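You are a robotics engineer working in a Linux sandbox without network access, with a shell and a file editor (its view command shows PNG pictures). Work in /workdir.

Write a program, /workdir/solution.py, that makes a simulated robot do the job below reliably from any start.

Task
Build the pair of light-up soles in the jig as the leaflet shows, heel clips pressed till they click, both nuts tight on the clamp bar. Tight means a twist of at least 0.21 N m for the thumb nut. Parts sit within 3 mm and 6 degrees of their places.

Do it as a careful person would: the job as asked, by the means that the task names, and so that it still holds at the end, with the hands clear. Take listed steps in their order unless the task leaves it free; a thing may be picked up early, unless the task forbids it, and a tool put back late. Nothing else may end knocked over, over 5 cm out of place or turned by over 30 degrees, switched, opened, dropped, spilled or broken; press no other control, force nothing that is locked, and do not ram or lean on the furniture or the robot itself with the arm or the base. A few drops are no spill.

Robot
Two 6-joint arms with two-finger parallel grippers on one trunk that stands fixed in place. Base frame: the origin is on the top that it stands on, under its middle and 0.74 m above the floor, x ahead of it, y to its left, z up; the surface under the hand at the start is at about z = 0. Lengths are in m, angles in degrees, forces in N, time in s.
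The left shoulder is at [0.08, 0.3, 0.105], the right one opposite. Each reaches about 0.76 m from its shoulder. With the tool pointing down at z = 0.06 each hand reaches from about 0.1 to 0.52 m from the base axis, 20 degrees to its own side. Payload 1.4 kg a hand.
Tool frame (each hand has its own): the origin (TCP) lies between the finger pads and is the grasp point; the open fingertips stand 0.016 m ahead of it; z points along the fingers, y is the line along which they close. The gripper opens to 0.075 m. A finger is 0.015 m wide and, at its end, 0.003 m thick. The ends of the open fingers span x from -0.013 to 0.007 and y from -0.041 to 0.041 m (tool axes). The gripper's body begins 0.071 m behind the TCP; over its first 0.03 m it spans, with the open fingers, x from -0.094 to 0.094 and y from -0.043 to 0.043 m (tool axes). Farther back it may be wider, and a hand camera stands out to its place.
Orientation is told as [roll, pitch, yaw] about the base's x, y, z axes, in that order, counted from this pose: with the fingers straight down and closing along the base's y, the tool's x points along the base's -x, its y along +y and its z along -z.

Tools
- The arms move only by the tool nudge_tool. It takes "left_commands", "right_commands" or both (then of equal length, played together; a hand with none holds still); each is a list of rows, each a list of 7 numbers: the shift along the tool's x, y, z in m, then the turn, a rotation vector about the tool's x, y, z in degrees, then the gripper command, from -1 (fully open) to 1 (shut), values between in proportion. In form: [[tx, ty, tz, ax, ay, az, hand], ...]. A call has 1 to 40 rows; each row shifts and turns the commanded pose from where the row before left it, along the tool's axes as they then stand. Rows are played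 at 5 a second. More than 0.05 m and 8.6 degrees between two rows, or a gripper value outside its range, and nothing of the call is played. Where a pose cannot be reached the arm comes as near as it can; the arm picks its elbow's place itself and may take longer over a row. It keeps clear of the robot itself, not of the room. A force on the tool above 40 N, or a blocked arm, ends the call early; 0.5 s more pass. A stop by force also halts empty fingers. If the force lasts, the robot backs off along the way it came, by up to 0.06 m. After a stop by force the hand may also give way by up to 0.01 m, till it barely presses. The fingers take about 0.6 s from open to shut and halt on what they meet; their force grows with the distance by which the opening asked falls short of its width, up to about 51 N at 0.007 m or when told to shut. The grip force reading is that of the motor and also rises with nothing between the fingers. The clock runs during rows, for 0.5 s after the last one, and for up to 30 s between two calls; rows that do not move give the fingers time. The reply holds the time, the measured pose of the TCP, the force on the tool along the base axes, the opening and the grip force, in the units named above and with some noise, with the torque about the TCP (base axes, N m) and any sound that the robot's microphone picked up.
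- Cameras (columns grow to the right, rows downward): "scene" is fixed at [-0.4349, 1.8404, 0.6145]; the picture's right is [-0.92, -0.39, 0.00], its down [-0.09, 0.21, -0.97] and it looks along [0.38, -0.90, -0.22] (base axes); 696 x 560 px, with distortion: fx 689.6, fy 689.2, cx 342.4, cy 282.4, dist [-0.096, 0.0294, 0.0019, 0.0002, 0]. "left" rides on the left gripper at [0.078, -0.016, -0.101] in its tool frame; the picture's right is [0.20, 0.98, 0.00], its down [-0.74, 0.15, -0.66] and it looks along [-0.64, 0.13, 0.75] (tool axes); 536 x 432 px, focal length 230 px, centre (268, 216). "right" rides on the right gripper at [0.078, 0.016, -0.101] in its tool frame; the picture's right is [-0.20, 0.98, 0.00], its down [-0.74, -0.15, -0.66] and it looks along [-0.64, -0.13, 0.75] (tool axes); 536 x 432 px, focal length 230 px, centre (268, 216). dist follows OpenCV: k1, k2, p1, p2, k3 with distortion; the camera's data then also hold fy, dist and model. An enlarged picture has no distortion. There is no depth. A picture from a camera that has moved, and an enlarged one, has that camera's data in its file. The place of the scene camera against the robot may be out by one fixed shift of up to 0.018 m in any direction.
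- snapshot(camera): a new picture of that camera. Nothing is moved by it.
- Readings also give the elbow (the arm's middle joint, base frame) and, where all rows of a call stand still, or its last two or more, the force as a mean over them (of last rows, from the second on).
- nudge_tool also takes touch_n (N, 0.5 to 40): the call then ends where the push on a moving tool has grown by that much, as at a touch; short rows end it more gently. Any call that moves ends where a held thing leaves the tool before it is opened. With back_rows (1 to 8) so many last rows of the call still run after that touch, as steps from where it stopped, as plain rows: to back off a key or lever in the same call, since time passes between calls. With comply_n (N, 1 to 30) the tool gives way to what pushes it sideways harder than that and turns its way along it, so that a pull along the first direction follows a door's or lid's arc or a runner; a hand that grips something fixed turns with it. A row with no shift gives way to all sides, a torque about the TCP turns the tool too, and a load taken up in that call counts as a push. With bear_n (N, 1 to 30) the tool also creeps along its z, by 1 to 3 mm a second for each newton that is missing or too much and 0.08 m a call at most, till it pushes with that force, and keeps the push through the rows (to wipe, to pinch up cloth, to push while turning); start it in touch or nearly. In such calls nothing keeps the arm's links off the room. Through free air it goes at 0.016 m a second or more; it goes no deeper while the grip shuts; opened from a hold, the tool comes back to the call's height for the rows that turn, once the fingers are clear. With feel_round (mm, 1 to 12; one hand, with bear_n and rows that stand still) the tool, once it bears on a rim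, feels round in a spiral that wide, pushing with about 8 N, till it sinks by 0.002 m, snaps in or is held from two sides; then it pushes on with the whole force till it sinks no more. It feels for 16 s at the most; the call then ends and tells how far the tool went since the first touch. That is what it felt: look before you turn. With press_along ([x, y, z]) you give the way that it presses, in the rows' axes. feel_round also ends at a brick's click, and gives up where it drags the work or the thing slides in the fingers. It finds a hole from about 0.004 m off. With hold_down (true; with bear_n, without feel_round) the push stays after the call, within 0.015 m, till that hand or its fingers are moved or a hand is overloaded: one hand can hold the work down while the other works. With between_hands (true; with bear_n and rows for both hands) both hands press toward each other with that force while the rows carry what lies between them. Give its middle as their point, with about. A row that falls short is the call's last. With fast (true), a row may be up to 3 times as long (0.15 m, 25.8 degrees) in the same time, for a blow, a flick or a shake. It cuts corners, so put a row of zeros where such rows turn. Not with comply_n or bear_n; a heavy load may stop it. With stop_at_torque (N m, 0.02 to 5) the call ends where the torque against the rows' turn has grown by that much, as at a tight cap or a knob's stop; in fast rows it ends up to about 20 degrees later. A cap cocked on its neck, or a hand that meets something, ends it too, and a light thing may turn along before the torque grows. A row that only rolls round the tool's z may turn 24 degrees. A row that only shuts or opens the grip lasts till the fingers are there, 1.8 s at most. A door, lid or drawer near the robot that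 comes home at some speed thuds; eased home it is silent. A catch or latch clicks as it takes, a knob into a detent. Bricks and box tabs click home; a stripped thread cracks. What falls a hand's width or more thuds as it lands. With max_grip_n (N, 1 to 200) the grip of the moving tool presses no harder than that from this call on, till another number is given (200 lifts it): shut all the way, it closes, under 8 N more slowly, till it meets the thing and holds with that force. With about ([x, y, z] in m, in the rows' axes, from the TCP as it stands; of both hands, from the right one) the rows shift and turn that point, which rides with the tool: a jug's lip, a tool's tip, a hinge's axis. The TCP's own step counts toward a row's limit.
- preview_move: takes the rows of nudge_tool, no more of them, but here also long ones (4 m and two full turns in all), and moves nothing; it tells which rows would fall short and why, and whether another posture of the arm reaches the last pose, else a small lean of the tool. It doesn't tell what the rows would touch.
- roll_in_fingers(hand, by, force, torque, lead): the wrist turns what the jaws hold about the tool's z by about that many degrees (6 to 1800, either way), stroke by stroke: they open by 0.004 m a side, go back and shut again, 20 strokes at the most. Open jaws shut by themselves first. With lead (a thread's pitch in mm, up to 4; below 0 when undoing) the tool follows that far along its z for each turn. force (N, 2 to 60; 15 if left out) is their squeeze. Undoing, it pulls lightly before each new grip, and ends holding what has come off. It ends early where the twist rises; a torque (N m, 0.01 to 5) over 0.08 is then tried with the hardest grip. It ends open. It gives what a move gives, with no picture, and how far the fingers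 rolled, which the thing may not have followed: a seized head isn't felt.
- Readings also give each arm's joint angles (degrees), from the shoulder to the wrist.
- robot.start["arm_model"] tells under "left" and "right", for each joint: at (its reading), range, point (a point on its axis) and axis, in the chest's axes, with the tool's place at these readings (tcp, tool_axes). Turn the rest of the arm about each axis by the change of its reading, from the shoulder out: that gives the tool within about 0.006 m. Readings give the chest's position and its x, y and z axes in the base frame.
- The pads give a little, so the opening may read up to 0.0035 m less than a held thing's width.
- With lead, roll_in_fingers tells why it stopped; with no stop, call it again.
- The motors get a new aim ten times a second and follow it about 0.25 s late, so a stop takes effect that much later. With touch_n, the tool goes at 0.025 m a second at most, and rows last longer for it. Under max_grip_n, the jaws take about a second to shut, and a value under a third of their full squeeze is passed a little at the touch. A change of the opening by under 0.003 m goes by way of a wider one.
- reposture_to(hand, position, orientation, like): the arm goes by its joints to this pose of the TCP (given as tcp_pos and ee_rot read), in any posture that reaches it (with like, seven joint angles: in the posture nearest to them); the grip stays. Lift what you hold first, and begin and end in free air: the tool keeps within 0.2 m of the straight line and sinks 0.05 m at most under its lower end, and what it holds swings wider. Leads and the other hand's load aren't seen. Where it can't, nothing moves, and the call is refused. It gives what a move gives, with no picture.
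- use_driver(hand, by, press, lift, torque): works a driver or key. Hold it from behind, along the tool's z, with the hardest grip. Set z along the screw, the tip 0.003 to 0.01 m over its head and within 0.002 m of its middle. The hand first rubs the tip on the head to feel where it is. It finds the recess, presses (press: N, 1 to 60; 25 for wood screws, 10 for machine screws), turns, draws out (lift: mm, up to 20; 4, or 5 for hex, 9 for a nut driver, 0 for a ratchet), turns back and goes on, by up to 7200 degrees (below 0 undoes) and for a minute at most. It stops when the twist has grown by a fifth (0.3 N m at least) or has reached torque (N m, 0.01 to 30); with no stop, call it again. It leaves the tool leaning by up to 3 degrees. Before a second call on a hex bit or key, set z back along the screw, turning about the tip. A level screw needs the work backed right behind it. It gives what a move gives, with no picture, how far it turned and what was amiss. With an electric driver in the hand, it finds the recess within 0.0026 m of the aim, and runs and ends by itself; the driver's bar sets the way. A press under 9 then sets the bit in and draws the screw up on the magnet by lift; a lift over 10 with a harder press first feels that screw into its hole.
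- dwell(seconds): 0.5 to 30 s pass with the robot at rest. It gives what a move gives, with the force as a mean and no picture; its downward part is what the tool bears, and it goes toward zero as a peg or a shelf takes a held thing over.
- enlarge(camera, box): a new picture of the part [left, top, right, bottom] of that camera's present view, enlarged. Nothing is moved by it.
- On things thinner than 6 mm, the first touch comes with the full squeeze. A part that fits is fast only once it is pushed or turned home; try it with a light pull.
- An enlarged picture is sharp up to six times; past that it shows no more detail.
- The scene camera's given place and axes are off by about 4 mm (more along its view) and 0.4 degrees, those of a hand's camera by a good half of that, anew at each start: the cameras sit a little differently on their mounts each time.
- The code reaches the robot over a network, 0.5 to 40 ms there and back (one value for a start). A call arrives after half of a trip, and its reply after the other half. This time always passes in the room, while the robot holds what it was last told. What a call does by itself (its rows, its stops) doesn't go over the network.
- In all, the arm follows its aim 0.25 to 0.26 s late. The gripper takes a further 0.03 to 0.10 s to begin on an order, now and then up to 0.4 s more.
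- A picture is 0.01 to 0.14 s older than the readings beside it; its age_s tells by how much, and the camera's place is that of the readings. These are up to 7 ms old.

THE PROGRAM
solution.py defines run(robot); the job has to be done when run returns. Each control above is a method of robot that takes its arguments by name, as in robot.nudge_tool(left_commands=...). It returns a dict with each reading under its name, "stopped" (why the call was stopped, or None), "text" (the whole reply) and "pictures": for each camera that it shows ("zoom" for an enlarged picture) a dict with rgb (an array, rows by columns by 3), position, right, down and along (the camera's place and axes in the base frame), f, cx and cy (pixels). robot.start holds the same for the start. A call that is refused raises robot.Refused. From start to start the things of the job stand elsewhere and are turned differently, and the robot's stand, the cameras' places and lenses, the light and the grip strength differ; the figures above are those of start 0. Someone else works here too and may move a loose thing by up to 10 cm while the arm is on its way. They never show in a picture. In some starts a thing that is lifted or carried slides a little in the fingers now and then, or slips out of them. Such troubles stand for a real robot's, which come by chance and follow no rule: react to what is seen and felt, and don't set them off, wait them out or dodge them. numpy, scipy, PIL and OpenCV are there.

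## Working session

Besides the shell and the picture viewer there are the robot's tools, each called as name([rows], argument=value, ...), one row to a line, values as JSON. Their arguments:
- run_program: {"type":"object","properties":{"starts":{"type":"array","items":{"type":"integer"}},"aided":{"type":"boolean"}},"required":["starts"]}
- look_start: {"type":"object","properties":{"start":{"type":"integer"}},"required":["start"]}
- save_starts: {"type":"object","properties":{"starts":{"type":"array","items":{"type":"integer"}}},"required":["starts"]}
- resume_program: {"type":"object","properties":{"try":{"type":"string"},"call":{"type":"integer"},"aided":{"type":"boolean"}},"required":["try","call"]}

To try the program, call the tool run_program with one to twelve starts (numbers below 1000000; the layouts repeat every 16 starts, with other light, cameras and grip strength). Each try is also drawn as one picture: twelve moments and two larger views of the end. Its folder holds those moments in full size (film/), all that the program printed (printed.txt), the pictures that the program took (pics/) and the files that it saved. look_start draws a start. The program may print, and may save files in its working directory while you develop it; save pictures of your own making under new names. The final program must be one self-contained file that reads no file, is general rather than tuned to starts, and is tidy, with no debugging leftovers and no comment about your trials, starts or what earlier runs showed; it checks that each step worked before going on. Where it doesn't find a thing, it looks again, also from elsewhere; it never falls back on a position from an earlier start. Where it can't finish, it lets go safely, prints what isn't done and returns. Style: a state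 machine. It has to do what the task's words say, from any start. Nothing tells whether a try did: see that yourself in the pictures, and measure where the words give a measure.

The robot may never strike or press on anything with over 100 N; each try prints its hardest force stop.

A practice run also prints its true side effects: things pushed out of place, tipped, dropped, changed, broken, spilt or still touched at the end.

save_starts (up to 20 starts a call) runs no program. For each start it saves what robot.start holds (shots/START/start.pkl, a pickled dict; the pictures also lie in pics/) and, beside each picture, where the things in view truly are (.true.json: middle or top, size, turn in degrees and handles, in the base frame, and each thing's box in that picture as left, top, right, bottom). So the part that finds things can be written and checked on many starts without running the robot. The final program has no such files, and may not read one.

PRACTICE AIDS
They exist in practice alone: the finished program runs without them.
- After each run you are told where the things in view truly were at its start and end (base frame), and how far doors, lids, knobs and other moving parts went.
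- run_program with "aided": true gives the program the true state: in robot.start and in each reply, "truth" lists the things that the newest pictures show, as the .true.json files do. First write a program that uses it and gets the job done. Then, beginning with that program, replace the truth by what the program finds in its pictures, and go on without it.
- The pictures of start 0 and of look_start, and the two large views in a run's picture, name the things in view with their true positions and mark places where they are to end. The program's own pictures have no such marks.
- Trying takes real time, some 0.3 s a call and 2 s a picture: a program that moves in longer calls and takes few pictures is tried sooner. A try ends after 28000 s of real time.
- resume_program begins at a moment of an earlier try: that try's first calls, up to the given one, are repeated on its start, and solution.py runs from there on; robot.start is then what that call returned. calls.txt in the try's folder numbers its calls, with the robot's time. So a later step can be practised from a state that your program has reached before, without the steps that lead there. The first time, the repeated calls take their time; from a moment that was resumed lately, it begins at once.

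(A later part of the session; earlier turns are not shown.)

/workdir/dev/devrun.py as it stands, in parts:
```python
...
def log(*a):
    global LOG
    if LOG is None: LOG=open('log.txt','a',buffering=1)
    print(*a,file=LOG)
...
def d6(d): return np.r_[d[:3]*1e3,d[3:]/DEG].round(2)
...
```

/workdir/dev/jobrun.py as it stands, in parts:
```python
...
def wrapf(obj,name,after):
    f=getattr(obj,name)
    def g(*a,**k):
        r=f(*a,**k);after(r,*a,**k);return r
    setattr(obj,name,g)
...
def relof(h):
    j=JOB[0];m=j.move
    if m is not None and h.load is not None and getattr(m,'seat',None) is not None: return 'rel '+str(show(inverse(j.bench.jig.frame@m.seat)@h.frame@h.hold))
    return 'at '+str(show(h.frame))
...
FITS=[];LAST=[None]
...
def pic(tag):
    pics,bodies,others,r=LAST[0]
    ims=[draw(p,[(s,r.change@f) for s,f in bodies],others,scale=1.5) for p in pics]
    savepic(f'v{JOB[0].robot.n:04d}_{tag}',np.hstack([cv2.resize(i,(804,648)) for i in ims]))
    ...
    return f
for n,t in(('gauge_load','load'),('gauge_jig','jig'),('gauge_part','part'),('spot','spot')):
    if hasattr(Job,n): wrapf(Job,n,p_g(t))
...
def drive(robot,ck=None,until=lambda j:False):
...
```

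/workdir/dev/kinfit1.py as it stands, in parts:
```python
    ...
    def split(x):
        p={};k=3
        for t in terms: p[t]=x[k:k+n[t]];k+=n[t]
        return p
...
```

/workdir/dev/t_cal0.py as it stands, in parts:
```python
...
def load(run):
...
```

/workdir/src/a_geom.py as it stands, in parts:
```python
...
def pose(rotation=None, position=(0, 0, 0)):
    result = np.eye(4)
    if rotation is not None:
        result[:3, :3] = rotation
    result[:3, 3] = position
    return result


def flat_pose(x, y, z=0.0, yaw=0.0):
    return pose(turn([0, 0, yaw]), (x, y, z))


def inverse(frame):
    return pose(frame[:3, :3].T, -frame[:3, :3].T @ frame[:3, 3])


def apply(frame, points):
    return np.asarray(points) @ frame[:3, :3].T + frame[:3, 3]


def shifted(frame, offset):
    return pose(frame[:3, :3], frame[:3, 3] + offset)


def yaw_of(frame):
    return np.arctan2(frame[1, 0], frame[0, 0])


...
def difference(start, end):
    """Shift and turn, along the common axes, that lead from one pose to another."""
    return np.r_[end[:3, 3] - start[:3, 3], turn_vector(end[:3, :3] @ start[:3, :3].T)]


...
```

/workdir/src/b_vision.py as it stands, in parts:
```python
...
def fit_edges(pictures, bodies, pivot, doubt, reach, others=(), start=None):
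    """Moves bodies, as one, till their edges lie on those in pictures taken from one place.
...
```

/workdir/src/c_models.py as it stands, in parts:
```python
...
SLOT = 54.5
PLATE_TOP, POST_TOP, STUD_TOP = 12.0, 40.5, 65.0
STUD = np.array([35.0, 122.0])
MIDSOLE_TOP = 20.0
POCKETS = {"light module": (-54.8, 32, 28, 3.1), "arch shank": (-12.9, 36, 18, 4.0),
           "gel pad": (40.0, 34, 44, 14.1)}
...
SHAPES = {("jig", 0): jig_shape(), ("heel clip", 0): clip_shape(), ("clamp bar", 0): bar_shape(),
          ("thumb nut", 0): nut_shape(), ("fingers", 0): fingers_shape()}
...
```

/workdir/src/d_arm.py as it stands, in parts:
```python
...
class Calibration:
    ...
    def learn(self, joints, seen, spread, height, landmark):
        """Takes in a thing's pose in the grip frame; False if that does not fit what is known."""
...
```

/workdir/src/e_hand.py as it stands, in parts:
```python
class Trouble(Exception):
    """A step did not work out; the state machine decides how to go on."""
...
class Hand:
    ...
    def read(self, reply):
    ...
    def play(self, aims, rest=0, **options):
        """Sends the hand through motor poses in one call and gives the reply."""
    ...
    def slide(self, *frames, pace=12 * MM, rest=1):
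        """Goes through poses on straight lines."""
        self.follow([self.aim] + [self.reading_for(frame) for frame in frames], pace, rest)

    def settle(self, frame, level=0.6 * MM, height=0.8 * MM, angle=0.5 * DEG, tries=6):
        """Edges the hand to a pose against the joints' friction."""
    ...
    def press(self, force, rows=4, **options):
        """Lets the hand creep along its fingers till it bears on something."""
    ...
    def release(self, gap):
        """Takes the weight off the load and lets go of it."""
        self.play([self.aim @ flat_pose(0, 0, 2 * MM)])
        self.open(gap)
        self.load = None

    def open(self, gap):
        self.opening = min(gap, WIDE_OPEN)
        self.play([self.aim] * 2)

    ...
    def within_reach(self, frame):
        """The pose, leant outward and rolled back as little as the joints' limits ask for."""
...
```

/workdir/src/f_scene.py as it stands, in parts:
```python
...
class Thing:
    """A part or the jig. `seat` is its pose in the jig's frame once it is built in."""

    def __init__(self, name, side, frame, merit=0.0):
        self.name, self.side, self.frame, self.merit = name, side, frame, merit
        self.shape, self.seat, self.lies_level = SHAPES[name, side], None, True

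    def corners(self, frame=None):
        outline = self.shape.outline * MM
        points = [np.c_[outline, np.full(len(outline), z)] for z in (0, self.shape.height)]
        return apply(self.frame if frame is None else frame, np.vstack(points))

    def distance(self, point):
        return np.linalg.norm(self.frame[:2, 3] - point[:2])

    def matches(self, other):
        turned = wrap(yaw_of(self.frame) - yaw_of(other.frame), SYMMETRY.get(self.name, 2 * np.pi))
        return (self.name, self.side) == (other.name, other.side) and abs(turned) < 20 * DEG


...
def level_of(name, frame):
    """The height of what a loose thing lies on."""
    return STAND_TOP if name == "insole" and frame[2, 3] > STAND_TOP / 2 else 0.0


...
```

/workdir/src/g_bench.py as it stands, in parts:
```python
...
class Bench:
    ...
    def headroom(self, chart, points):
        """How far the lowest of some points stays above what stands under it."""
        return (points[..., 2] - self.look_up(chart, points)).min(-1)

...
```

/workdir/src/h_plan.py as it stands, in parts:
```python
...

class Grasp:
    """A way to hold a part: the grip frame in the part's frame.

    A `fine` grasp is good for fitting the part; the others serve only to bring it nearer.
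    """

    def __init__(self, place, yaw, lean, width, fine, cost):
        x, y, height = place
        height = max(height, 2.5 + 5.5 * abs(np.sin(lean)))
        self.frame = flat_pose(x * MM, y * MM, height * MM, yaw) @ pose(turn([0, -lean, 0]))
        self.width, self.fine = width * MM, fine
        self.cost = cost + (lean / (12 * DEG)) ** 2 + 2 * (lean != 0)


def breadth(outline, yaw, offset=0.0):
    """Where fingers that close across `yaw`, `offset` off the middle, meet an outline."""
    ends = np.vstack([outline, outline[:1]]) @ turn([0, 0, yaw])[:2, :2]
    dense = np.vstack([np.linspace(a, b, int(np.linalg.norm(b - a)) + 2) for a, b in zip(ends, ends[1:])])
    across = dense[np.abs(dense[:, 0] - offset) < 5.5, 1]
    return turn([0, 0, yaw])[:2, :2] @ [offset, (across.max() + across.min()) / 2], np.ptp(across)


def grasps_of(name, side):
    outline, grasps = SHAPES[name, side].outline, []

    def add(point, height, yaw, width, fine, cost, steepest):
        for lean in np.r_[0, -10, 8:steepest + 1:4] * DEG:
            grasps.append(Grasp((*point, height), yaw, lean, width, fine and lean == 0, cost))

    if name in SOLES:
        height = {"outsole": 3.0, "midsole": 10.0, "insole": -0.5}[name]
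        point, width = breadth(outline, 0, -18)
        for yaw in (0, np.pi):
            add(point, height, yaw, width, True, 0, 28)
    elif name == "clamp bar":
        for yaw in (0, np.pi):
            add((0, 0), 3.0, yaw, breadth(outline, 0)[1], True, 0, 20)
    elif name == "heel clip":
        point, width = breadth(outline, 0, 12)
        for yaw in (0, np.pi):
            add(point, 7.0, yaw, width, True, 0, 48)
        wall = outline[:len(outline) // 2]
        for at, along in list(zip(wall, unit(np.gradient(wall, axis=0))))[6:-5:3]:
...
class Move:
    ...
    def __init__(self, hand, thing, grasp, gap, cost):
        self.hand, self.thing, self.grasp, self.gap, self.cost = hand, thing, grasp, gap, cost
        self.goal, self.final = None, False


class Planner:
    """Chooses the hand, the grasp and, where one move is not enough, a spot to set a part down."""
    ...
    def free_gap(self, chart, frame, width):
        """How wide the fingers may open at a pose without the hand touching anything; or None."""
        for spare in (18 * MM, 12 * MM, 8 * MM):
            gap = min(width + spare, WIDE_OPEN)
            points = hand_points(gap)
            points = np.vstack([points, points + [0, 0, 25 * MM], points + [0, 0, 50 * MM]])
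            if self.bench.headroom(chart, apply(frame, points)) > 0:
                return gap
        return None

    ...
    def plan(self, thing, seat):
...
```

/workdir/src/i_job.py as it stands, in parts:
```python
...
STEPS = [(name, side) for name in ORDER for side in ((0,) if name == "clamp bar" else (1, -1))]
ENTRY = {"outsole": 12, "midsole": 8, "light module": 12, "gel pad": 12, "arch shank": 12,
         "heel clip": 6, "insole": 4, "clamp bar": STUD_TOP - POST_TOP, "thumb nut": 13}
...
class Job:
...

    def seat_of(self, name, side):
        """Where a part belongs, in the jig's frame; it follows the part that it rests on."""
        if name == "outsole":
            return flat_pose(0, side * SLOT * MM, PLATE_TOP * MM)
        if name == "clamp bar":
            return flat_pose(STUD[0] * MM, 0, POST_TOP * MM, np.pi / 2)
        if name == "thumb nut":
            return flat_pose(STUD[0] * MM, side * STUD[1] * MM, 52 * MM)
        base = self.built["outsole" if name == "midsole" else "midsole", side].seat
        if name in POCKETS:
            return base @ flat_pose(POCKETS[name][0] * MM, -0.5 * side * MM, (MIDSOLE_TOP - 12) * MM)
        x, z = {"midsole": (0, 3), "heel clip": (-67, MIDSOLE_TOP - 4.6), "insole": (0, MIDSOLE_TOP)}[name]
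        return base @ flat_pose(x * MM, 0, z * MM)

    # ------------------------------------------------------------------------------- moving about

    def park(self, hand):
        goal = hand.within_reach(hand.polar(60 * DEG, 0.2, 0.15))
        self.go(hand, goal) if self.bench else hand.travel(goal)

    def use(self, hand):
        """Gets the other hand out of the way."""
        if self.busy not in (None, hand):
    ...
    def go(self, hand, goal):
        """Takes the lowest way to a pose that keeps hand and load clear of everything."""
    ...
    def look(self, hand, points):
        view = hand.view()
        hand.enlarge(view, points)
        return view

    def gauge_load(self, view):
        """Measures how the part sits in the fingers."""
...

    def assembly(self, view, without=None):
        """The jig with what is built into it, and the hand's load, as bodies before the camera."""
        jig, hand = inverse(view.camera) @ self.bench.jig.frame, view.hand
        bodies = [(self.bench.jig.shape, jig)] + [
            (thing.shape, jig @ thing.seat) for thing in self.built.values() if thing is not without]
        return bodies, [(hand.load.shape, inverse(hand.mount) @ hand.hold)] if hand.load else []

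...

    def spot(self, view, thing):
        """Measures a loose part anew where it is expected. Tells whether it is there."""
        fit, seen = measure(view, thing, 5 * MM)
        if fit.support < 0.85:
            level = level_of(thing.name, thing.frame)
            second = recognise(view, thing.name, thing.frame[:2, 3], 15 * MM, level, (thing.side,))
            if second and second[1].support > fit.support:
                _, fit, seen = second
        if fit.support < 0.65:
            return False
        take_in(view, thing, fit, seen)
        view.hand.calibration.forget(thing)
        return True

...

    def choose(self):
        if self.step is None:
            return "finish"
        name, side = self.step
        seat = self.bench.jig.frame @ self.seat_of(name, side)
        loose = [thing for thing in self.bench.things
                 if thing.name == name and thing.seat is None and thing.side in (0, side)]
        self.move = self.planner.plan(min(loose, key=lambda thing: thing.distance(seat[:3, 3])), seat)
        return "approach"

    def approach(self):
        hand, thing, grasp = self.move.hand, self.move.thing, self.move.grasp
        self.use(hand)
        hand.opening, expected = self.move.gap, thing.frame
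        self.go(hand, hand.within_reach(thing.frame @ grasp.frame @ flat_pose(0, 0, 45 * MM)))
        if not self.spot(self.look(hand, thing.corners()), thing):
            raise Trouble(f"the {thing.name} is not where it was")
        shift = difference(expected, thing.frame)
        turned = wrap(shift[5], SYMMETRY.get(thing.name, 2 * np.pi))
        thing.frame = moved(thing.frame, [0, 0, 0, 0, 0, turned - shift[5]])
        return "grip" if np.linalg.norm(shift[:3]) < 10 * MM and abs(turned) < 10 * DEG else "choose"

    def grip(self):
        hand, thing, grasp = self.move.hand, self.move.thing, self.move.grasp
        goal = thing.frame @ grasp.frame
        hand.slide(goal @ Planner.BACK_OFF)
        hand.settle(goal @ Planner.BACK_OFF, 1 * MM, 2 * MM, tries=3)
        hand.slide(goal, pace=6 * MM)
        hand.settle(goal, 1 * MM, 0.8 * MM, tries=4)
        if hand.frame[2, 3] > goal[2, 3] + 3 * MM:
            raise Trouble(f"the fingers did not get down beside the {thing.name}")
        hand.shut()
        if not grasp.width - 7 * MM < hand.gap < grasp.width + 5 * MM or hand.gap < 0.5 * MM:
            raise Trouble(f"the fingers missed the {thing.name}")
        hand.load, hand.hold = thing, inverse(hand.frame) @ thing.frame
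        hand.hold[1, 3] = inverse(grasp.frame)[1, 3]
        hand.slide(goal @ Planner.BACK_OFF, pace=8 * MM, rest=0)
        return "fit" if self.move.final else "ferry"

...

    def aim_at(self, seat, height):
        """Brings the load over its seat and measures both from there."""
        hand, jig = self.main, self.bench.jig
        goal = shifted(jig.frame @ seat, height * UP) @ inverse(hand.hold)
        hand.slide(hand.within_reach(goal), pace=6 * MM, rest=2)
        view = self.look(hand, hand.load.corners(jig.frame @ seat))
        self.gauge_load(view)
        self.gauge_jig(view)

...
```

```bash
cd /workdir; cat runs/015_start0/log.txt
```

```text
wait moved [-0.19  1.15 -1.5   0.1   0.1   0.1 ] [ 0.13  0.14  0.18 -0.27 -0.13  0.03]
   dwell 0.5 [-0.19  1.05 -1.5   0.1   0.1   0.1 ] [ 0.11  0.13  0.19 -0.27 -0.13  0.01]
   dwell 0.5 [-0.09  1.05 -1.4   0.1   0.1   0.1 ] [ 0.1   0.15  0.15 -0.24 -0.13  0.  ]
   dwell 1 [-0.09  1.05 -1.4   0.1   0.1   0.1 ] [ 0.1   0.15  0.15 -0.24 -0.13  0.  ]
   dwell 2 [ 0.04  1.05 -1.4   0.1   0.    0.1 ] [ 0.12  0.08  0.21 -0.34 -0.09  0.02]
   dwell 4 [ 0.14  0.95 -1.3   0.1   0.    0.  ] [ 0.08  0.08  0.19 -0.31 -0.09  0.08]
   rows [ 0.14  0.95 -1.2   0.1   0.    0.  ] [ 0.08  0.08  0.17 -0.29 -0.09  0.08]
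   rows [ 0.14  0.95 -1.2   0.1   0.    0.  ] [ 0.08  0.08  0.17 -0.29 -0.09  0.08]
wait moved [ 0.39  0.96 -1.02  0.    0.2   0.  ] [ 0.07  0.36 -0.2   0.02 -0.08  0.07]
   dwell 0.5 [ 0.39  0.96 -1.02  0.    0.2   0.  ] [ 0.07  0.36 -0.2   0.02 -0.08  0.07]
   dwell 0.5 [ 0.39  0.96 -1.02  0.    0.2   0.  ] [ 0.07  0.36 -0.2   0.02 -0.08  0.07]
   dwell 1 [ 0.29  0.96 -1.02  0.    0.2   0.  ] [ 0.08  0.34 -0.18  0.02 -0.08  0.08]
   dwell 2 [ 0.29  0.86 -1.02  0.    0.2   0.  ] [ 0.06  0.33 -0.16  0.01 -0.08  0.06]
   dwell 4 [ 0.29  0.86 -1.02  0.    0.2   0.  ] [ 0.06  0.33 -0.16  0.01 -0.08  0.06]
   rows [ 0.29  0.86 -1.02  0.    0.2   0.  ] [ 0.06  0.33 -0.16  0.01 -0.08  0.06]
   rows [ 0.29  0.76 -1.02  0.    0.2   0.  ] [ 0.05  0.32 -0.15  0.01 -0.08  0.05]
wait moved [-0.24 -1.24  0.34  0.1   0.    0.2 ] [-0.18 -0.2   0.2  -0.04 -0.09 -0.38]
   dwell 0.5 [-0.24 -1.24  0.34  0.1   0.    0.2 ] [-0.18 -0.2   0.2  -0.04 -0.09 -0.38]
   dwell 0.5 [-0.24 -1.24  0.34  0.1   0.    0.2 ] [-0.18 -0.2   0.2  -0.04 -0.09 -0.38]
   dwell 1 [-0.24 -1.14  0.34  0.1   0.    0.2 ] [-0.17 -0.19  0.19 -0.04 -0.09 -0.37]
   dwell 2 [-0.14 -1.14  0.44  0.1   0.    0.2 ] [-0.18 -0.18  0.14 -0.01 -0.09 -0.38]
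   dwell 4 [-0.14 -1.04  0.44  0.1   0.    0.2 ] [-0.16 -0.17  0.13 -0.   -0.09 -0.36]
   rows [-0.14 -1.04  0.44  0.1   0.    0.2 ] [-0.16 -0.17  0.13 -0.   -0.09 -0.36]
   rows [-0.14 -1.04  0.44  0.1   0.    0.2 ] [-0.16 -0.17  0.13 -0.   -0.09 -0.36]
d2 moved [ 1.35  0.86 -1.11  0.1   0.    0.1 ] [-0.    0.33 -0.16 -0.21 -0.09 -0.1 ]
   dither [ 0.53 -0.04 -0.31  0.1   0.1  -0.  ] [-0.12  0.15 -0.1  -0.   -0.13 -0.12]
   rows [ 0.53  0.16 -0.31  0.1   0.1  -0.  ] [-0.09  0.17 -0.13  0.   -0.13 -0.09]
d2 moved [ 1.16 -0.11 -0.74  0.    0.3   0.  ] [-0.19  0.5  -0.39  0.16 -0.13 -0.19]
   dither [ 0.75 -0.08 -1.14  0.1   0.    0.2 ] [-0.1   0.14  0.09 -0.28 -0.09 -0.3 ]
   rows [ 0.75 -0.08 -1.14  0.1   0.    0.2 ] [-0.1   0.14  0.09 -0.28 -0.09 -0.3 ]
d2 moved [ 0.68  0.27 -0.14  0.1  -0.2   0.1 ] [ 0.   -0.05  0.06 -0.23 -0.01 -0.1 ]
   dither [ 1.85 -0.33  0.56  0.1  -0.1   0.2 ] [-0.19  0.21 -0.42  0.07 -0.05 -0.39]
   rows [ 1.85 -0.33  0.56  0.1  -0.1   0.2 ] [-0.19  0.21 -0.42  0.07 -0.05 -0.39]
d2 moved [ 0.44 -0.9  -0.11  0.1  -0.2   0.2 ] [-0.14 -0.21  0.28 -0.29 -0.   -0.34]
   dither [ 0.71 -0.98 -0.21 -0.2  -0.1  -0.  ] [-0.08  0.05 -0.03 -0.02  0.22 -0.08]
   rows [ 0.71 -0.98 -0.21 -0.2  -0.1  -0.  ] [-0.08  0.05 -0.03 -0.02  0.22 -0.08]
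d1 moved [ 0.92  0.12  0.99 -0.1  -0.3   0.1 ] [ 0.08 -0.03 -0.23  0.03  0.21 -0.02]
   dither [ 1.39 -0.22  1.09  0.1  -0.2   0.2 ] [-0.11  0.05 -0.35  0.08 -0.01 -0.31]
   rows [ 1.39 -0.22  1.09  0.1  -0.2   0.2 ] [-0.11  0.05 -0.35  0.08 -0.01 -0.31]
d1 moved [ 1.39 -0.51  1.44  0.1  -0.1   0.3 ] [-0.16  0.1  -0.48  0.25 -0.05 -0.46]
   dither [ 1.92 -0.54  0.24  0.   -0.2   0.2 ] [-0.14  0.17 -0.31 -0.04  0.08 -0.34]
   rows [ 1.92 -0.54  0.14  0.   -0.2   0.2 ] [-0.14  0.17 -0.29 -0.06  0.08 -0.34]
d1 moved [ 2.17 -0.02  0.3   0.   -0.2   0.2 ] [-0.09  0.26 -0.43 -0.01  0.09 -0.29]
   dither [ 1.55 -0.02  0.4   0.   -0.1   0.1 ] [-0.08  0.22 -0.39  0.08  0.04 -0.18]
   rows [ 1.55 -0.02  0.4   0.   -0.1   0.1 ] [-0.08  0.22 -0.39  0.08  0.04 -0.18]
d1 moved [ 0.57 -1.94 -0.51 -0.1   0.1   0.2 ] [-0.29  0.08  0.03  0.02  0.05 -0.49]
   dither [ 0.2  -0.21  0.29  0.    0.    0.3 ] [-0.01  0.04 -0.11  0.08  0.   -0.31]
   rows [ 0.2  -0.21  0.29  0.    0.    0.3 ] [-0.01  0.04 -0.11  0.08  0.   -0.31]
d3 moved [-0.15  0.38  0.15  0.1  -0.2   0.3 ] [ 0.1  -0.2   0.2  -0.22 -0.01 -0.2 ]
   dither [-0.47 -0.05  0.15 -0.    0.2   0.4 ] [ 0.03  0.11 -0.15  0.22 -0.08 -0.37]
   rows [-0.07 -0.65  0.25 -0.    0.2   0.2 ] [-0.11  0.12 -0.18  0.24 -0.08 -0.31]
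d3 moved [ 1.38 -1.3  -0.54 -0.    0.2   0.3 ] [-0.31  0.36 -0.3   0.12 -0.09 -0.61]
   dither [ 0.17 -0.63  0.86 -0.1  -0.1   0.3 ] [-0.   -0.06 -0.14  0.15  0.13 -0.3 ]
   rows [ 0.34 -0.93  0.76 -0.1  -0.    0.2 ] [-0.09  0.03 -0.21  0.22  0.09 -0.29]
d3 moved [ 0.95 -0.21  0.76  0.   -0.3   0.3 ] [ 0.   -0.08 -0.12 -0.08  0.11 -0.3 ]
   dither [ 0.67 -0.45  0.86  0.2   0.    0.3 ] [-0.17  0.05 -0.26  0.14 -0.19 -0.47]
   rows [ 0.67 -0.45  0.86  0.2   0.    0.3 ] [-0.17  0.05 -0.26  0.14 -0.19 -0.47]
d3 moved [ 0.4  -1.13  2.46  0.3  -0.2   0.3 ] [-0.25 -0.33 -0.14  0.16 -0.19 -0.55]
   dither [-0.52  0.04  0.06  0.2   0.2   0.3 ] [-0.06  0.02 -0.    0.08 -0.27 -0.36]
   rows [-0.39  0.04  0.06  0.2   0.1   0.3 ] [-0.05 -0.05  0.07 -0.02 -0.22 -0.35]
```

```bash
cd /workdir/runs/014_start0; grep -E "== (insert|check)|part n|rel |jig n" log.txt | cut -c1-170
```

```text
   [106] jig n=1 sup 0.99 seen 1087 step [-0.09 -1.53 -0.43 -0.17 -0.05 -0.05] at [325.87 -92.9   51.66   0.08   0.01   0.09]
   [109] jig n=1 sup 0.99 seen 1017 step [-0.13  0.2  -0.13 -0.03 -0.01  0.01] at [325.15 -93.48  32.31   0.01   0.03   0.1 ]
== insert ('outsole', 1) 
   [111] r {'bear_n': 4} rel [ 0.43 -0.35  4.24 -0.12 -0.04  0.15] F [ 0.2  1.2 -0.6] gap 58.8 
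   [112] r {'bear_n': 4} rel [ 0.06 -0.79  0.34 -0.02 -0.14  0.04] F [ 0.6 -1.1  4. ] gap 58.8 
== check ('outsole', 1) 
   [117] jig n=1 sup 0.99 seen 1180 step [-0.33 -0.14  0.09  0.03 -0.06  0.09] 
   [117] part n=1 sup 1.00 seen 885 step [-0.15 -0.62  0.28 -0.06  0.01  0.01] 
   [129] jig n=1 sup 0.95 seen 1484 step [ 0.89 -0.63  0.28  0.07  0.07 -0.22] at [ 324.22 -203.81   47.72   -0.19    0.25    0.42]
   [132] jig n=1 sup 0.91 seen 1334 step [-0.03  0.44  0.18  0.05  0.02  0.01] at [ 324.91 -206.38   31.45    0.17    0.1     0.42]
== insert ('outsole', -1) 
   [136] r {'bear_n': 4} rel [-0.25  0.19  4.49  0.1  -0.49  0.03] F [-1.4 -0.2  0.5] gap 58.8 
   [137] r {'bear_n': 4} rel [-0.24  0.22  0.22  0.19 -0.5   0.13] F [0.9 0.9 5.1] gap 58.8 
== check ('outsole', -1) 
   [142] jig n=1 sup 0.95 seen 1619 step [-0.88  0.54 -0.1  -0.02  0.    0.18] 
   [142] part n=1 sup 1.00 seen 928 step [-0.07 -0.55  0.27 -0.24 -0.07 -0.13] 
   [169] jig n=1 sup 0.98 seen 1659 step [ 0.92 -1.31 -0.15 -0.12 -0.04 -0.16] at [323.39 -92.82  55.25  -0.15   0.35   0.11]
   [172] jig n=1 sup 0.97 seen 1567 step [-0.2   0.34  0.04  0.01 -0.02  0.01] at [325.01 -93.95  39.11   0.03   0.04   0.11]
== insert ('midsole', 1) 
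   [177] r {'bear_n': 4} rel [ 0.74 -0.05  4.65  0.35 -0.43 -0.31] F [-1.2 -0.9  1.3] gap 59.6 
   [178] r {'bear_n': 4} rel [ 0.48  0.08  3.63  0.44 -0.54 -0.31] F [1.5 0.9 4. ] gap 59.6 
== check ('midsole', 1) 
   [183] jig n=1 sup 0.93 seen 1756 step [-0.55  0.33  0.11  0.02  0.02  0.07] 
   [183] part n=1 sup 1.00 seen 992 step [ 0.68  0.33  0.41  0.01 -0.03  0.02] 
   [196] jig n=1 sup 0.87 seen 1954 step [-0.11  0.59  0.1   0.11  0.05  0.08] at [ 325.77 -205.72   57.57    0.09    0.01    0.1 ]
   [199] jig n=1 sup 0.87 seen 1724 step [ 0.24 -0.07 -0.02  0.02  0.02 -0.  ] at [ 325.32 -205.21   37.21    0.1     0.11    0.  ]
== insert ('midsole', -1) 
   [201] r {'bear_n': 4} rel [-1.19 -0.44  1.83 -0.11 -0.01 -0.07] F [-1.9 -0.6 -1. ] gap 59.3 
   [202] r {'bear_n': 4} rel [-0.73  0.34  0.65 -0.12 -0.2   0.12] F [ 1.5 -0.1  0. ] gap 59.3 
   [203] r {'bear_n': 4} rel [-0.31 -0.09  0.47 -0.03 -0.21  0.02] F [ 0.3 -0.2  0. ] gap 59.3 
   [204] r {'bear_n': 4} rel [-0.17 -0.09  0.43 -0.03 -0.31  0.02] F [0.4 0.  3.6] gap 59.3 
== check ('midsole', -1) 
   [209] jig n=1 sup 0.82 seen 2035 step [-0.24  0.21 -0.18 -0.05 -0.01  0.01] 
   [209] part n=1 sup 1.00 seen 1014 step [-0.54 -0.21  0.43 -0.2  -0.04  0.03] 
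   [243] jig n=1 sup 0.92 seen 2970 step [ 0.64 -1.36 -0.03 -0.01 -0.14 -0.18] at [288.06 -94.84  63.61   0.06   0.25   0.34]
   [246] jig n=1 sup 0.92 seen 2750 step [ 0.34  0.33 -0.16 -0.03 -0.03  0.04] at [290.28 -95.84  49.48   0.24  -0.05   0.13]
== insert ('light module', 1) 
   [250] r {'bear_n': 4} rel [ 0.24 -0.34  6.02  0.13 -0.01  0.04] F [0.8 1.7 1.9] gap 27.1 
== check ('light module', 1) 
   [255] jig n=1 sup 0.92 seen 3105 step [-0.68  0.01  0.37 -0.04  0.05  0.  ] 
   [255] part n=1 sup 0.98 seen 131 step [-0.36 -0.11 -0.27 -0.13  0.22 -0.28] 
   [282] jig n=1 sup 0.77 seen 2721 step [-0.92 -0.2   0.55 -0.15  0.09 -0.05] at [ 288.51 -203.78   63.89   -0.11    0.25   90.15]
   [285] jig n=1 sup 0.76 seen 2471 step [-0.25  0.52  0.08  0.    0.01  0.16] at [ 287.91 -203.65   48.63   -0.1    -0.1    90.27]
== insert ('light module', -1) 
   [288] r {'bear_n': 4} rel [-0.26 -0.18  9.79  0.08 -0.17  0.02] F [0.8 1.1 5.5] gap 31.0 
   [289] r {'bear_n': 8, 'feel_round': 3} rel [ 3.52  1.17  4.68 -1.85 -0.39 -0.79] F [ 0.  -0.2  8.2] gap 31.0 the right tool went since the first touch: [0.0039, 0.0018
== check ('light module', -1) 
   [294] jig n=1 sup 0.72 seen 2902 step [ 0.85 -0.85  0.21 -0.42  0.38 -0.08] 
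   [294] part n=1 sup 0.94 seen 128 step [ 0.6   0.97 -1.93  0.41 -0.24 -0.19] 
   [330] jig n=1 sup 0.77 seen 2141 step [-0.24  0.66 -0.97  0.42 -0.55 -0.03] at [383.31 -95.19  66.01   0.25   0.73  90.26]
   [333] jig n=1 sup 0.78 seen 2139 step [-0.43  0.73  0.03  0.01 -0.09  0.06] at [384.04 -92.63  47.07   0.08   0.08  89.92]
== insert ('gel pad', 1) 
   [337] r {'bear_n': 4} rel [ 0.84 -0.2   7.16 -0.05 -0.34  0.07] F [-0.3  0.6 -0.6] gap 32.7 
   [338] r {'bear_n': 4} rel [ 0.92  0.16  5.04  0.14 -0.55  0.09] F [1.6 0.1 3.3] gap 32.7 
== check ('gel pad', 1) 
   [343] jig n=1 sup 0.76 seen 2295 step [-0.05 -0.65  0.27  0.03 -0.04 -0.13] 
   [343] part n=1 sup 0.97 seen 153 step [-0.31  0.54 -1.29  0.42 -0.35  0.2 ] 
   [370] jig n=1 sup 0.81 seen 2365 step [ 0.66  0.33 -0.21 -0.07  0.28  0.04] at [ 382.77 -202.23   63.58    0.24    0.19    0.71]
   [373] jig n=1 sup 0.85 seen 2246 step [ 0.55 -0.07 -0.46 -0.14 -0.1   0.32] at [ 384.35 -202.35   47.11    0.16    0.49    0.74]
== insert ('gel pad', -1) 
   [376] r {'bear_n': 4} rel [ 1.13 -0.26  6.92  0.13 -0.48  0.2 ] F [ 1.4 -0.7  8.4] gap 42.9 
== check ('gel pad', -1) 
   [381] jig n=1 sup 0.79 seen 2551 step [-1.04  0.57  0.58  0.18  0.37  0.06] 
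   [381] part n=1 sup 0.97 seen 153 step [ 0.83  0.13 -0.56 -0.05  0.37  0.14] 
   [411] jig n=1 sup 0.79 seen 3427 step [ 0.63 -0.73 -0.52 -0.04 -0.65 -0.23] at [331.07 -92.9   68.36   0.49   0.09   0.69]
   [414] jig n=1 sup 0.76 seen 2746 step [ 1.45  0.29 -0.63 -0.27 -0.14  0.09] at [329.22 -95.79  50.55   0.5    0.01   0.68]
== insert ('arch shank', 1) 
   [417] r {'bear_n': 4} rel [-0.91  0.52 12.47 -0.18  0.38 -0.19] F [0.5 0.9 5.4] gap 16.6 
   [418] r {'bear_n': 8, 'feel_round': 3} rel [-2.52  1.48 11.92 -2.48  1.72  0.03] F [-0.7 -0.7  8. ] gap 16.6 the right tool went since the first touch: [0.0001, -0.000
```

View /workdir/runs/014_start0/v0294_jig.png

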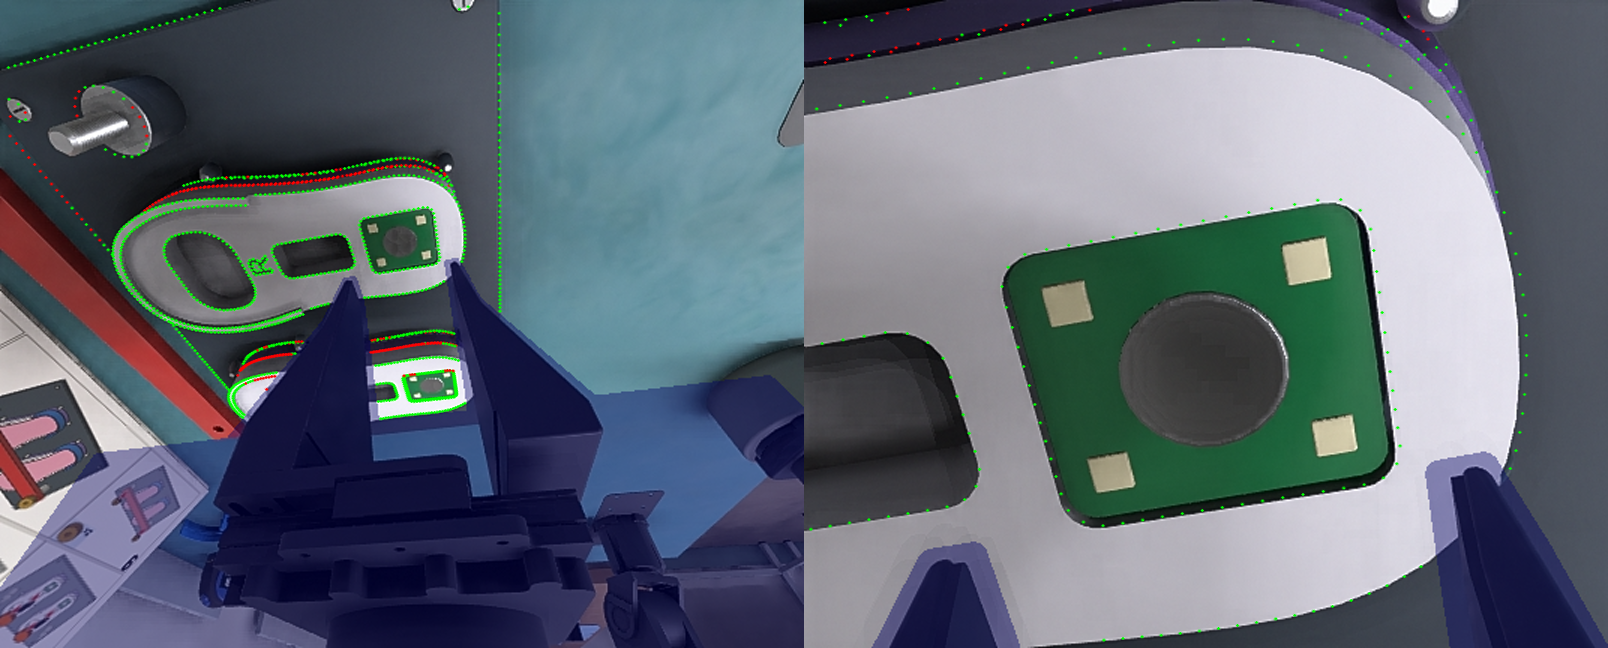

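```bash
cd /workdir; python - <<'E'
import re
p='src/i_job.py';s=open(p).read()
a=s.index('    def seat_of(self');b=s.index('    # ------------------------------------------------------------------------------- moving about')
s=s[:a]+'''    def seat_of(self, name, side):
        """What a part rests on, and the part's pose on it."""
        jig = self.bench.jig
        if name == "outsole":
            return jig, flat_pose(0, side * SLOT * MM, PLATE_TOP * MM)
        if name == "clamp bar":
            return jig, flat_pose(STUD[0] * MM, 0, POST_TOP * MM, np.pi / 2)
        if name == "thumb nut":
            return jig, flat_pose(STUD[0] * MM, side * STUD[1] * MM, BAR_TOP * MM)
        if name == "midsole":
            return self.built["outsole", side], flat_pose(0, 0, 3 * MM)
        if name in POCKETS:
            place = (POCKETS[name][0], -0.5 * side, MIDSOLE_TOP - 12)
        else:
            place = (0, 0, MIDSOLE_TOP) if name == "insole" else (-67, 0, MIDSOLE_TOP - 4.6)
        return self.built["midsole", side], pose(None, np.array(place) * MM)

'''+s[b:]
a=s.index('    def assembly(self');b=s.index('    def spot(self')
s=s[:a]+'''    def gauge(self, view, thing, doubt, reach, start=None):
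        """Fits the jig or a part in it, minding what hides it; gives the fit and the pose seen."""
        hand, to_camera = view.hand, inverse(view.camera)
        start = to_camera @ (thing.frame if start is None else start)
        others = [(other.shape, to_camera @ other.frame) for other in self.bench.things
                  if other not in (thing, hand.load) and other.distance(thing.frame[:3, 3]) < 0.2]
        if hand.load:
            others.append((hand.load.shape, inverse(hand.mount) @ hand.hold))
        fit = fit_edges(view.pictures, [(thing.shape, start)], start,
                        np.array(doubt) * ([MM] * 3 + [DEG] * 3), reach, others)
        return fit, view.camera @ fit.change @ start

    def restack(self):
        for thing in self.built.values():
            thing.frame = thing.base.frame @ thing.seat

    def gauge_jig(self, view):
        """Measures where the jig stands as seen from here."""
        jig = self.bench.jig
        fit, frame = self.gauge(view, jig, [3, 3, 1.5, 0.4, 0.4, 0.6], 5 * MM)
        if fit.support < 0.6:
            raise Trouble("the jig does not look as it should")
        seen = inverse(view.frame) @ frame
        view.hand.calibration.learn(view.joints, seen, fit.spread, 0.0, jig)
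        jig.frame = view.frame @ seen
        self.restack()

    def gauge_part(self, view, thing):
        """Measures where a built-in part lies within its play."""
        fit, frame = self.gauge(view, thing, [1.5, 1.5, 0.4, 0.2, 0.2, 1.5], 3 * MM)
        if fit.support < 0.6:
            raise Trouble(f"the {thing.name} in the jig does not look as it should")
        seat = inverse(thing.base.frame) @ frame
        thing.seat = flat_pose(*seat[:2, 3], thing.seat[2, 3], yaw_of(seat))
        self.restack()
        thing.frame = frame

'''+s[b:]
a=s.index('    def choose(self');b=s.index('    def approach(self')
s=s[:a]+'''    def choose(self):
        if self.step is None:
            return "finish"
        name, side = self.step
        base, seat = self.seat_of(name, side)
        place = base.frame @ seat
        loose = [thing for thing in self.bench.things
                 if thing.name == name and thing.base is None and thing.side in (0, side)]
        self.move = self.planner.plan(min(loose, key=lambda thing: thing.distance(place[:3, 3])), place)
        self.move.base, self.move.seat = base, inverse(base.frame) @ self.move.goal
        return "approach"

'''+s[b:]
a=s.index('    def aim_at(self')
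s=s[:a]+'''    def over_seat(self, height):
        """The pose of the hand that holds its load at a height over the seat."""
        return shifted(self.move.base.frame @ self.move.seat, height * UP) @ inverse(self.main.hold)

    def take_aim(self):
        """Measures the load and its seat in one view."""
        hand, base = self.main, self.move.base
        view = self.look(hand, np.vstack([hand.load.corners(base.frame @ self.move.seat),
                                          hand.load.corners(hand.frame @ hand.hold)]))
        self.gauge_load(view)
        self.gauge_jig(view)
        if base is not self.bench.jig:
            self.gauge_part(view, base)

    def fit(self):
        hand, entry = self.main, ENTRY[self.move.thing.name] * MM
        self.go(hand, hand.within_reach(self.over_seat(entry + 25 * MM)))
        self.take_aim()
        hand.slide(hand.within_reach(self.over_seat(entry + 5 * MM)), pace=6 * MM, rest=2)
        self.take_aim()
        return "insert"

    def insert(self):
        """Sets the part down on its seat; if it lands on the rim, looks and tries again."""
        hand, thing = self.main, self.move.thing
        entry, drift = ENTRY[thing.name] * MM, np.zeros(3)
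        for _ in range(8):
            start = shifted(self.over_seat(entry + 2 * MM), -drift)
            hand.settle(start, 0.4 * MM, 1.2 * MM, 0.3 * DEG)
            start = hand.frame
            hand.press(4)
            if hand.frame[2, 3] < self.over_seat(entry - 1.5 * MM)[2, 3]:
                return {"heel clip": "snap", "thumb nut": "tighten"}.get(thing.name, "let_go")
            drift = 0.6 * difference(start, hand.frame)[:3] * [1, 1, 0]
            self.take_aim()
            hand.play([shifted(hand.aim, 3 * MM * UP), shifted(hand.aim, 6 * MM * UP)])
        raise Trouble(f"the {thing.name} does not go in")

    def let_go(self):
        hand, thing = self.main, self.move.thing
        hand.press(7)
        above = self.over_seat(45 * MM)
        thing.frame = self.move.base.frame @ self.move.seat
        hand.release(hand.gap + 9 * MM)
        hand.slide(hand.within_reach(above), rest=2)
        return "check"

    def check(self):
        hand, thing, base, seat = self.main, self.move.thing, self.move.base, self.move.seat
        view = self.look(hand, thing.corners())
        self.gauge_jig(view)
        if base is not self.bench.jig:
            self.gauge_part(view, base)
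        thing.frame = base.frame @ seat
        fit, frame = self.gauge(view, thing, [2, 2, 4, 4, 4, 3], 3 * MM)
        thing.base, thing.seat = base, seat
        self.built[self.step] = thing
        self.gauge_part(view, thing)
        return "choose"

    def finish(self):
        return None
'''
open(p,'w').write(s)
p='src/c_models.py';s=open(p).read()
s=s.replace('PLATE_TOP, POST_TOP, STUD_TOP = 12.0, 40.5, 65.0','PLATE_TOP, POST_TOP, BAR_TOP, STUD_TOP = 12.0, 40.5, 52.3, 65.0')
open(p,'w').write(s)
p='src/f_scene.py';s=open(p).read()
s=s.replace('''"""A part or the jig. `seat` is its pose in the jig's frame once it is built in."""''','''"""A part or the jig. Once a part is built in, it has a `base` and a `seat`: its pose on it."""''')
s=s.replace('self.shape, self.seat, self.lies_level = SHAPES[name, side], None, True','self.shape, self.lies_level = SHAPES[name, side], True\n        self.base = self.seat = None')
open(p,'w').write(s)
p='src/h_plan.py';s=open(p).read()
s=s.replace('''    def __init__(self, place, yaw, lean, width, fine, cost):
        x, y, height = place
        height = max(height, 2.5 + 5.5 * abs(np.sin(lean)))
        self.frame''','''    def __init__(self, place, yaw, lean, width, fine, cost):
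        x, y, height = place
        if height > 0:
            height = max(height, 2.5 + 5.5 * abs(np.sin(lean)))
        self.frame''')
s=s.replace('"insole": -0.5}','"insole": -1.0}')
s=s.replace('''def breadth(''','''def off_bench(frame):
    """A pose of the hand, raised if need be so that the fingertips clear the bench."""
    lowest = frame[2, 3] - 6 * MM * abs(frame[2, 0])
    return shifted(frame, max(0.0, 0.6 * MM - lowest) * UP)


def breadth(''')
s=s.replace('if self.bench.headroom(chart, apply(frame, points)) > 0:','if self.bench.headroom(chart, apply(off_bench(frame), points)) > 0:')
s=s.replace('''        for yaw in (0, np.pi):
            add((0, 0), 3.0, yaw, breadth(outline, 0)[1], True, 0, 20)''','''        for yaw in (0, np.pi):
            add((-BAR_GRIP * np.cos(yaw), 0), 3.0, yaw, breadth(outline, 0)[1], True, 0, 20)
            add((0, 0), 3.0, yaw, breadth(outline, 0)[1], False, 0, 20)''')
s=s.replace('''class Grasp:''','''BAR_GRIP = 56.0


class Grasp:''')
s=s.replace('self.goal, self.final = None, False','self.goal = self.base = self.seat = None\n        self.final = False')
open(p,'w').write(s)
p='src/i_job.py';s=open(p).read()
s=s.replace('''        goal = thing.frame @ grasp.frame
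        hand.slide(goal @ Planner.BACK_OFF)''','''        goal = off_bench(thing.frame @ grasp.frame)
        hand.slide(goal @ Planner.BACK_OFF)''')
s=s.replace('''        hand.settle(goal, 1 * MM, 0.8 * MM, tries=4)
''','''        hand.settle(goal, 1 * MM, 0.8 * MM, tries=4)
        if thing.name == "insole" and not level_of(thing.name, thing.frame):
            hand.press(2)
''')
open(p,'w').write(s)

p='dev/jobrun.py';s=open(p).read()
s=s.replace("inverse(j.bench.jig.frame@m.seat)","inverse(m.base.frame@m.seat)").replace("getattr(m,'seat',None) is not None","m.final")
s=s.replace("for n,t in(('gauge_load','load'),('gauge_jig','jig'),('gauge_part','part'),('spot','spot')):","""def p_gauge(r,j,view,thing,doubt,*a,**k):
    b=r[0];log(f'   [{j.robot.n}] gauge {thing.name} z{doubt[2]} sup {b.support:.2f} seen {b.seen:.0f} step',d6(b.step))
    if b.support<.75 or VERB[0]>1: pic(thing.name.split()[-1]+str(doubt[2]))
    FITS.clear()
wrapf(Job,'gauge',p_gauge)
wrapf(Job,'take_aim',lambda r,j:log('        ->',relof(j.main)))
for n,t in(('gauge_load','load'),('spot','spot')):""")
open(p,'w').write(s)
E
cat > solution.py <<'E'
import sys
sys.path.insert(0,'/workdir/dev')
from jobrun import *
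def run(robot):
    base.STEPS[:]=[('outsole',1),('midsole',1),('arch shank',1),('heel clip',1),('insole',1),('clamp bar',0),('thumb nut',1),('thumb nut',-1)]
    VERB[0]=2
    drive(robot,until=lambda j:j.step==('heel clip',1) and j.state=='insert')
E
```

```text
(no output)
```

run_program(starts=[0])

```text
start 0: the program ran to its end; ended at 273 s after 160 calls; force stops 0; side effects: none; picture: runs/016_start0/film.png
truly, at the start (base frame, m): lilac outsole middle [0.305, -0.354, 0.006], turned -86.0 degrees; white midsole middle [0.184, 0.166, 0.012], turned -92.0 degrees; light module middle [0.473, 0.02, 0.006], turned -175.0 degrees; arch shank middle [0.345, 0.146, 0.006], turned -118.0 degrees; gel pad middle [0.519, 0.146, 0.006], turned 153.0 degrees; pink insole middle [0.256, 0.271, 0.02], turned -98.0 degrees; lilac outsole middle [0.305, 0.054, 0.006], turned -93.0 degrees; white midsole middle [0.244, -0.461, 0.012], turned -93.0 degrees; light module middle [0.423, -0.654, 0.006], turned 19.0 degrees; arch shank middle [0.455, -0.421, 0.006], turned -66.0 degrees; gel pad middle [0.478, -0.483, 0.006], turned 105.0 degrees; pink insole middle [0.289, -0.556, 0.02], turned -90.0 degrees; clamp bar middle [0.476, -0.164, 0.006], turned -88.0 degrees; heel clip middle [0.617, 0.19, 0.01], turned -173.0 degrees; thumb nut middle [0.395, 0.238, 0.008], turned -64.0 degrees; heel clip middle [0.376, -0.463, 0.01], turned 93.0 degrees
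truly, at the end (base frame, m): lilac outsole middle [0.33, -0.095, 0.018], turned -90.0 degrees; white midsole middle [0.33, -0.095, 0.027], turned -90.0 degrees; light module middle [0.473, 0.02, 0.006], turned -175.0 degrees; arch shank middle [0.345, 0.146, 0.006], turned -118.0 degrees; gel pad middle [0.519, 0.146, 0.006], turned 153.0 degrees; pink insole middle [0.256, 0.271, 0.02], turned -98.0 degrees; lilac outsole middle [0.305, 0.054, 0.006], turned -93.0 degrees; white midsole middle [0.244, -0.461, 0.012], turned -93.0 degrees; arch shank middle [0.455, -0.421, 0.006], turned -66.0 degrees; gel pad middle [0.478, -0.483, 0.006], turned 105.0 degrees; pink insole middle [0.289, -0.556, 0.02], turned -90.0 degrees; clamp bar middle [0.476, -0.164, 0.006], turned -88.0 degrees; heel clip middle [0.617, 0.19, 0.01], turned -173.0 degrees; thumb nut middle [0.395, 0.238, 0.008], turned -64.0 degrees; heel clip middle [0.376, -0.463, 0.01], turned 93.0 degrees; thumb nut middle [0.474, -0.34, 0.008], turned -61.0 degrees
FAILED check ('midsole', 1) the outsole in the jig does not look as it should
```

```bash
cd /workdir/runs/016_start0; grep -vE "settled|max_grip" log.txt | cut -c1-170 | tail -42; ls ck*|tr '\n' ' '
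```

```text
== check ('outsole', 1) 
   [118] gauge jig z1.5 sup 1.00 seen 1156 step [-0.47 -0.3   0.06  0.01  0.01 -0.11]
   [118] gauge outsole z4 sup 1.00 seen 885 step [ 0.6   0.77  0.32  0.04 -0.01  0.04]
   [118] gauge outsole z0.4 sup 1.00 seen 885 step [ 0.61  0.76  0.29  0.   -0.03  0.05]
== choose ('midsole', 1) 
== approach ('midsole', 1) left [ 140. -124.  -45.] thing [194.12 165.7    0.     0.     0.    -1.15] grasp [-18.     1.06  10.     0.     0.     0.  ] gap 71.0
   [122] spot n=1 sup 1.00 seen 992 step [-0.34  1.32 -0.54  0.18 -0.21 -0.07] 
== grip ('midsole', 1) 
== ferry ('midsole', 1) 
   [130] l {'bear_n': 3} at [ 128.15 -111.16    9.52   -0.2     0.02  -44.94] F [ 0.8 -1.6  2.1] gap 59.3 
== choose ('midsole', 1) 
== approach ('midsole', 1) right final thing [ 140.1  -124.63    0.      0.      0.    -44.86] grasp [-18.     1.06  10.     0.     0.     0.  ] gap 75.0
   [137] spot n=1 sup 1.00 seen 992 step [ 3.2  -0.62 -0.21  0.2  -0.36  0.12] 
== grip ('midsole', 1) 
== fit ('midsole', 1) 
   [145] load n=1 sup 0.99 seen 611 step [ 0.68  0.2   0.02  0.13 -0.17  0.18] 
   [145] gauge jig z1.5 sup 0.99 seen 1105 step [ 0.53 -0.35 -0.05 -0.    0.06 -0.08]
   [145] gauge outsole z0.4 sup 0.91 seen 90 step [ 0.02  0.06 -0.01 -0.   -0.    0.02]
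        -> rel [-0.61  1.16 33.    0.2  -0.33  0.16]
   [148] load n=1 sup 0.99 seen 611 step [ 0.   -0.02  0.    0.03  0.03 -0.01] 
   [148] gauge jig z1.5 sup 0.98 seen 1033 step [ 0.07  0.02 -0.01 -0.01 -0.01 -0.02]
   [148] gauge outsole z0.4 sup 0.77 seen 86 step [-0.89  0.73 -0.02 -0.01 -0.01 -0.08]
        -> rel [ 0.74  0.44 13.94  0.15 -0.08  0.25]
== insert ('midsole', 1) 
   [153] r {'bear_n': 4} rel [ 0.7   0.33  4.39  0.16 -0.26 -0.15] F [0.3 0.3 0.4] gap 59.1 
   [154] r {'bear_n': 4} rel [-0.05 -0.37  0.68  0.26 -0.36 -0.15] F [1.2 0.4 4. ] gap 59.1 
== let_go ('midsole', 1) 
   [155] r {'bear_n': 7} rel [ 0.1  -0.44  0.66  0.35 -0.47 -0.15] F [0.9 1.6 5.9] gap 59.1 
== check ('midsole', 1) 
   [160] gauge jig z1.5 sup 0.98 seen 1129 step [-0.56  0.33 -0.01  0.04 -0.02  0.12]
   [160] gauge outsole z0.4 sup 0.18 seen 110 step [-0.36 -0.16  0.    0.   -0.    0.06]
Traceback (most recent call last):
  File "/workdir/dev/jobrun.py", line 53, in drive
    job.state=job.advance() if hasattr(job,'advance') else getattr(job,job.state)()
                                                           ~~~~~~~~~~~~~~~~~~~~~~^^
  File "/workdir/src/i_job.py", line 289, in check
    self.gauge_part(view, base)
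    ~~~~~~~~~~~~~~~^^^^^^^^^^^^
  File "/workdir/src/i_job.py", line 121, in gauge_part
    raise Trouble(f"the {thing.name} in the jig does not look as it should")
base.Trouble: the outsole in the jig does not look as it should

ck_102_fit.pkl ck_108_insert.pkl ck_112_let_go.pkl ck_116_check.pkl ck_118_approach.pkl ck_118_choose.pkl ck_122_grip.pkl ck_127_ferry.pkl ck_133_approach.pkl ck_133_choose.pkl ck_137_grip.pkl ck_142_fit.pkl ck_148_insert.pkl ck_154_let_go.pkl ck_158_check.pkl ck_94_approach.pkl ck_94_choose.pkl ck_97_grip.pkl 
```

```bash
cd /workdir; sed -i 's/if base is not self.bench.jig:/if base.name == "midsole":/' src/i_job.py
sed -i "s#drive(robot,until#drive(robot,'016_start0/ck_158_check.pkl',until#" solution.py
```

```text
(no output)
```

resume_program(try="016_start0", call=158)

```text
start 0: the program ran to its end; ended at 420 s after 81 calls; force stops 0; side effects: sole clip1 is still touched; picture: runs/017_start0/film.png
truly, at the start (base frame, m): lilac outsole middle [0.305, -0.354, 0.006], turned -86.0 degrees; white midsole middle [0.184, 0.166, 0.012], turned -92.0 degrees; light module middle [0.473, 0.02, 0.006], turned -175.0 degrees; arch shank middle [0.345, 0.146, 0.006], turned -118.0 degrees; gel pad middle [0.519, 0.146, 0.006], turned 153.0 degrees; pink insole middle [0.256, 0.271, 0.02], turned -98.0 degrees; lilac outsole middle [0.305, 0.054, 0.006], turned -93.0 degrees; white midsole middle [0.244, -0.461, 0.012], turned -93.0 degrees; light module middle [0.423, -0.654, 0.006], turned 19.0 degrees; arch shank middle [0.455, -0.421, 0.006], turned -66.0 degrees; gel pad middle [0.478, -0.483, 0.006], turned 105.0 degrees; pink insole middle [0.289, -0.556, 0.02], turned -90.0 degrees; clamp bar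 middle [0.476, -0.164, 0.006], turned -88.0 degrees; heel clip middle [0.617, 0.19, 0.01], turned -173.0 degrees; thumb nut middle [0.395, 0.238, 0.008], turned -64.0 degrees; heel clip middle [0.376, -0.463, 0.01], turned 93.0 degrees
truly, at the end (base frame, m): lilac outsole middle [0.33, -0.095, 0.018], turned -90.0 degrees; white midsole middle [0.33, -0.096, 0.027], turned -90.0 degrees; light module middle [0.473, 0.02, 0.006], turned -175.0 degrees; arch shank middle [0.316, -0.096, 0.029], turned 90.0 degrees; gel pad middle [0.519, 0.146, 0.006], turned 153.0 degrees; pink insole middle [0.256, 0.271, 0.02], turned -98.0 degrees; lilac outsole middle [0.305, 0.054, 0.006], turned -93.0 degrees; white midsole middle [0.244, -0.461, 0.012], turned -93.0 degrees; arch shank middle [0.455, -0.421, 0.006], turned -66.0 degrees; gel pad middle [0.478, -0.483, 0.006], turned 105.0 degrees; pink insole middle [0.289, -0.556, 0.02], turned -90.0 degrees; clamp bar middle [0.476, -0.164, 0.006], turned -88.0 degrees; heel clip middle [0.617, 0.19, 0.01], turned -173.0 degrees; thumb nut middle [0.395, 0.238, 0.008], turned -64.0 degrees; heel clip middle [0.262, -0.096, 0.053], turned -90.0 degrees; thumb nut middle [0.474, -0.34, 0.008], turned -61.0 degrees
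```

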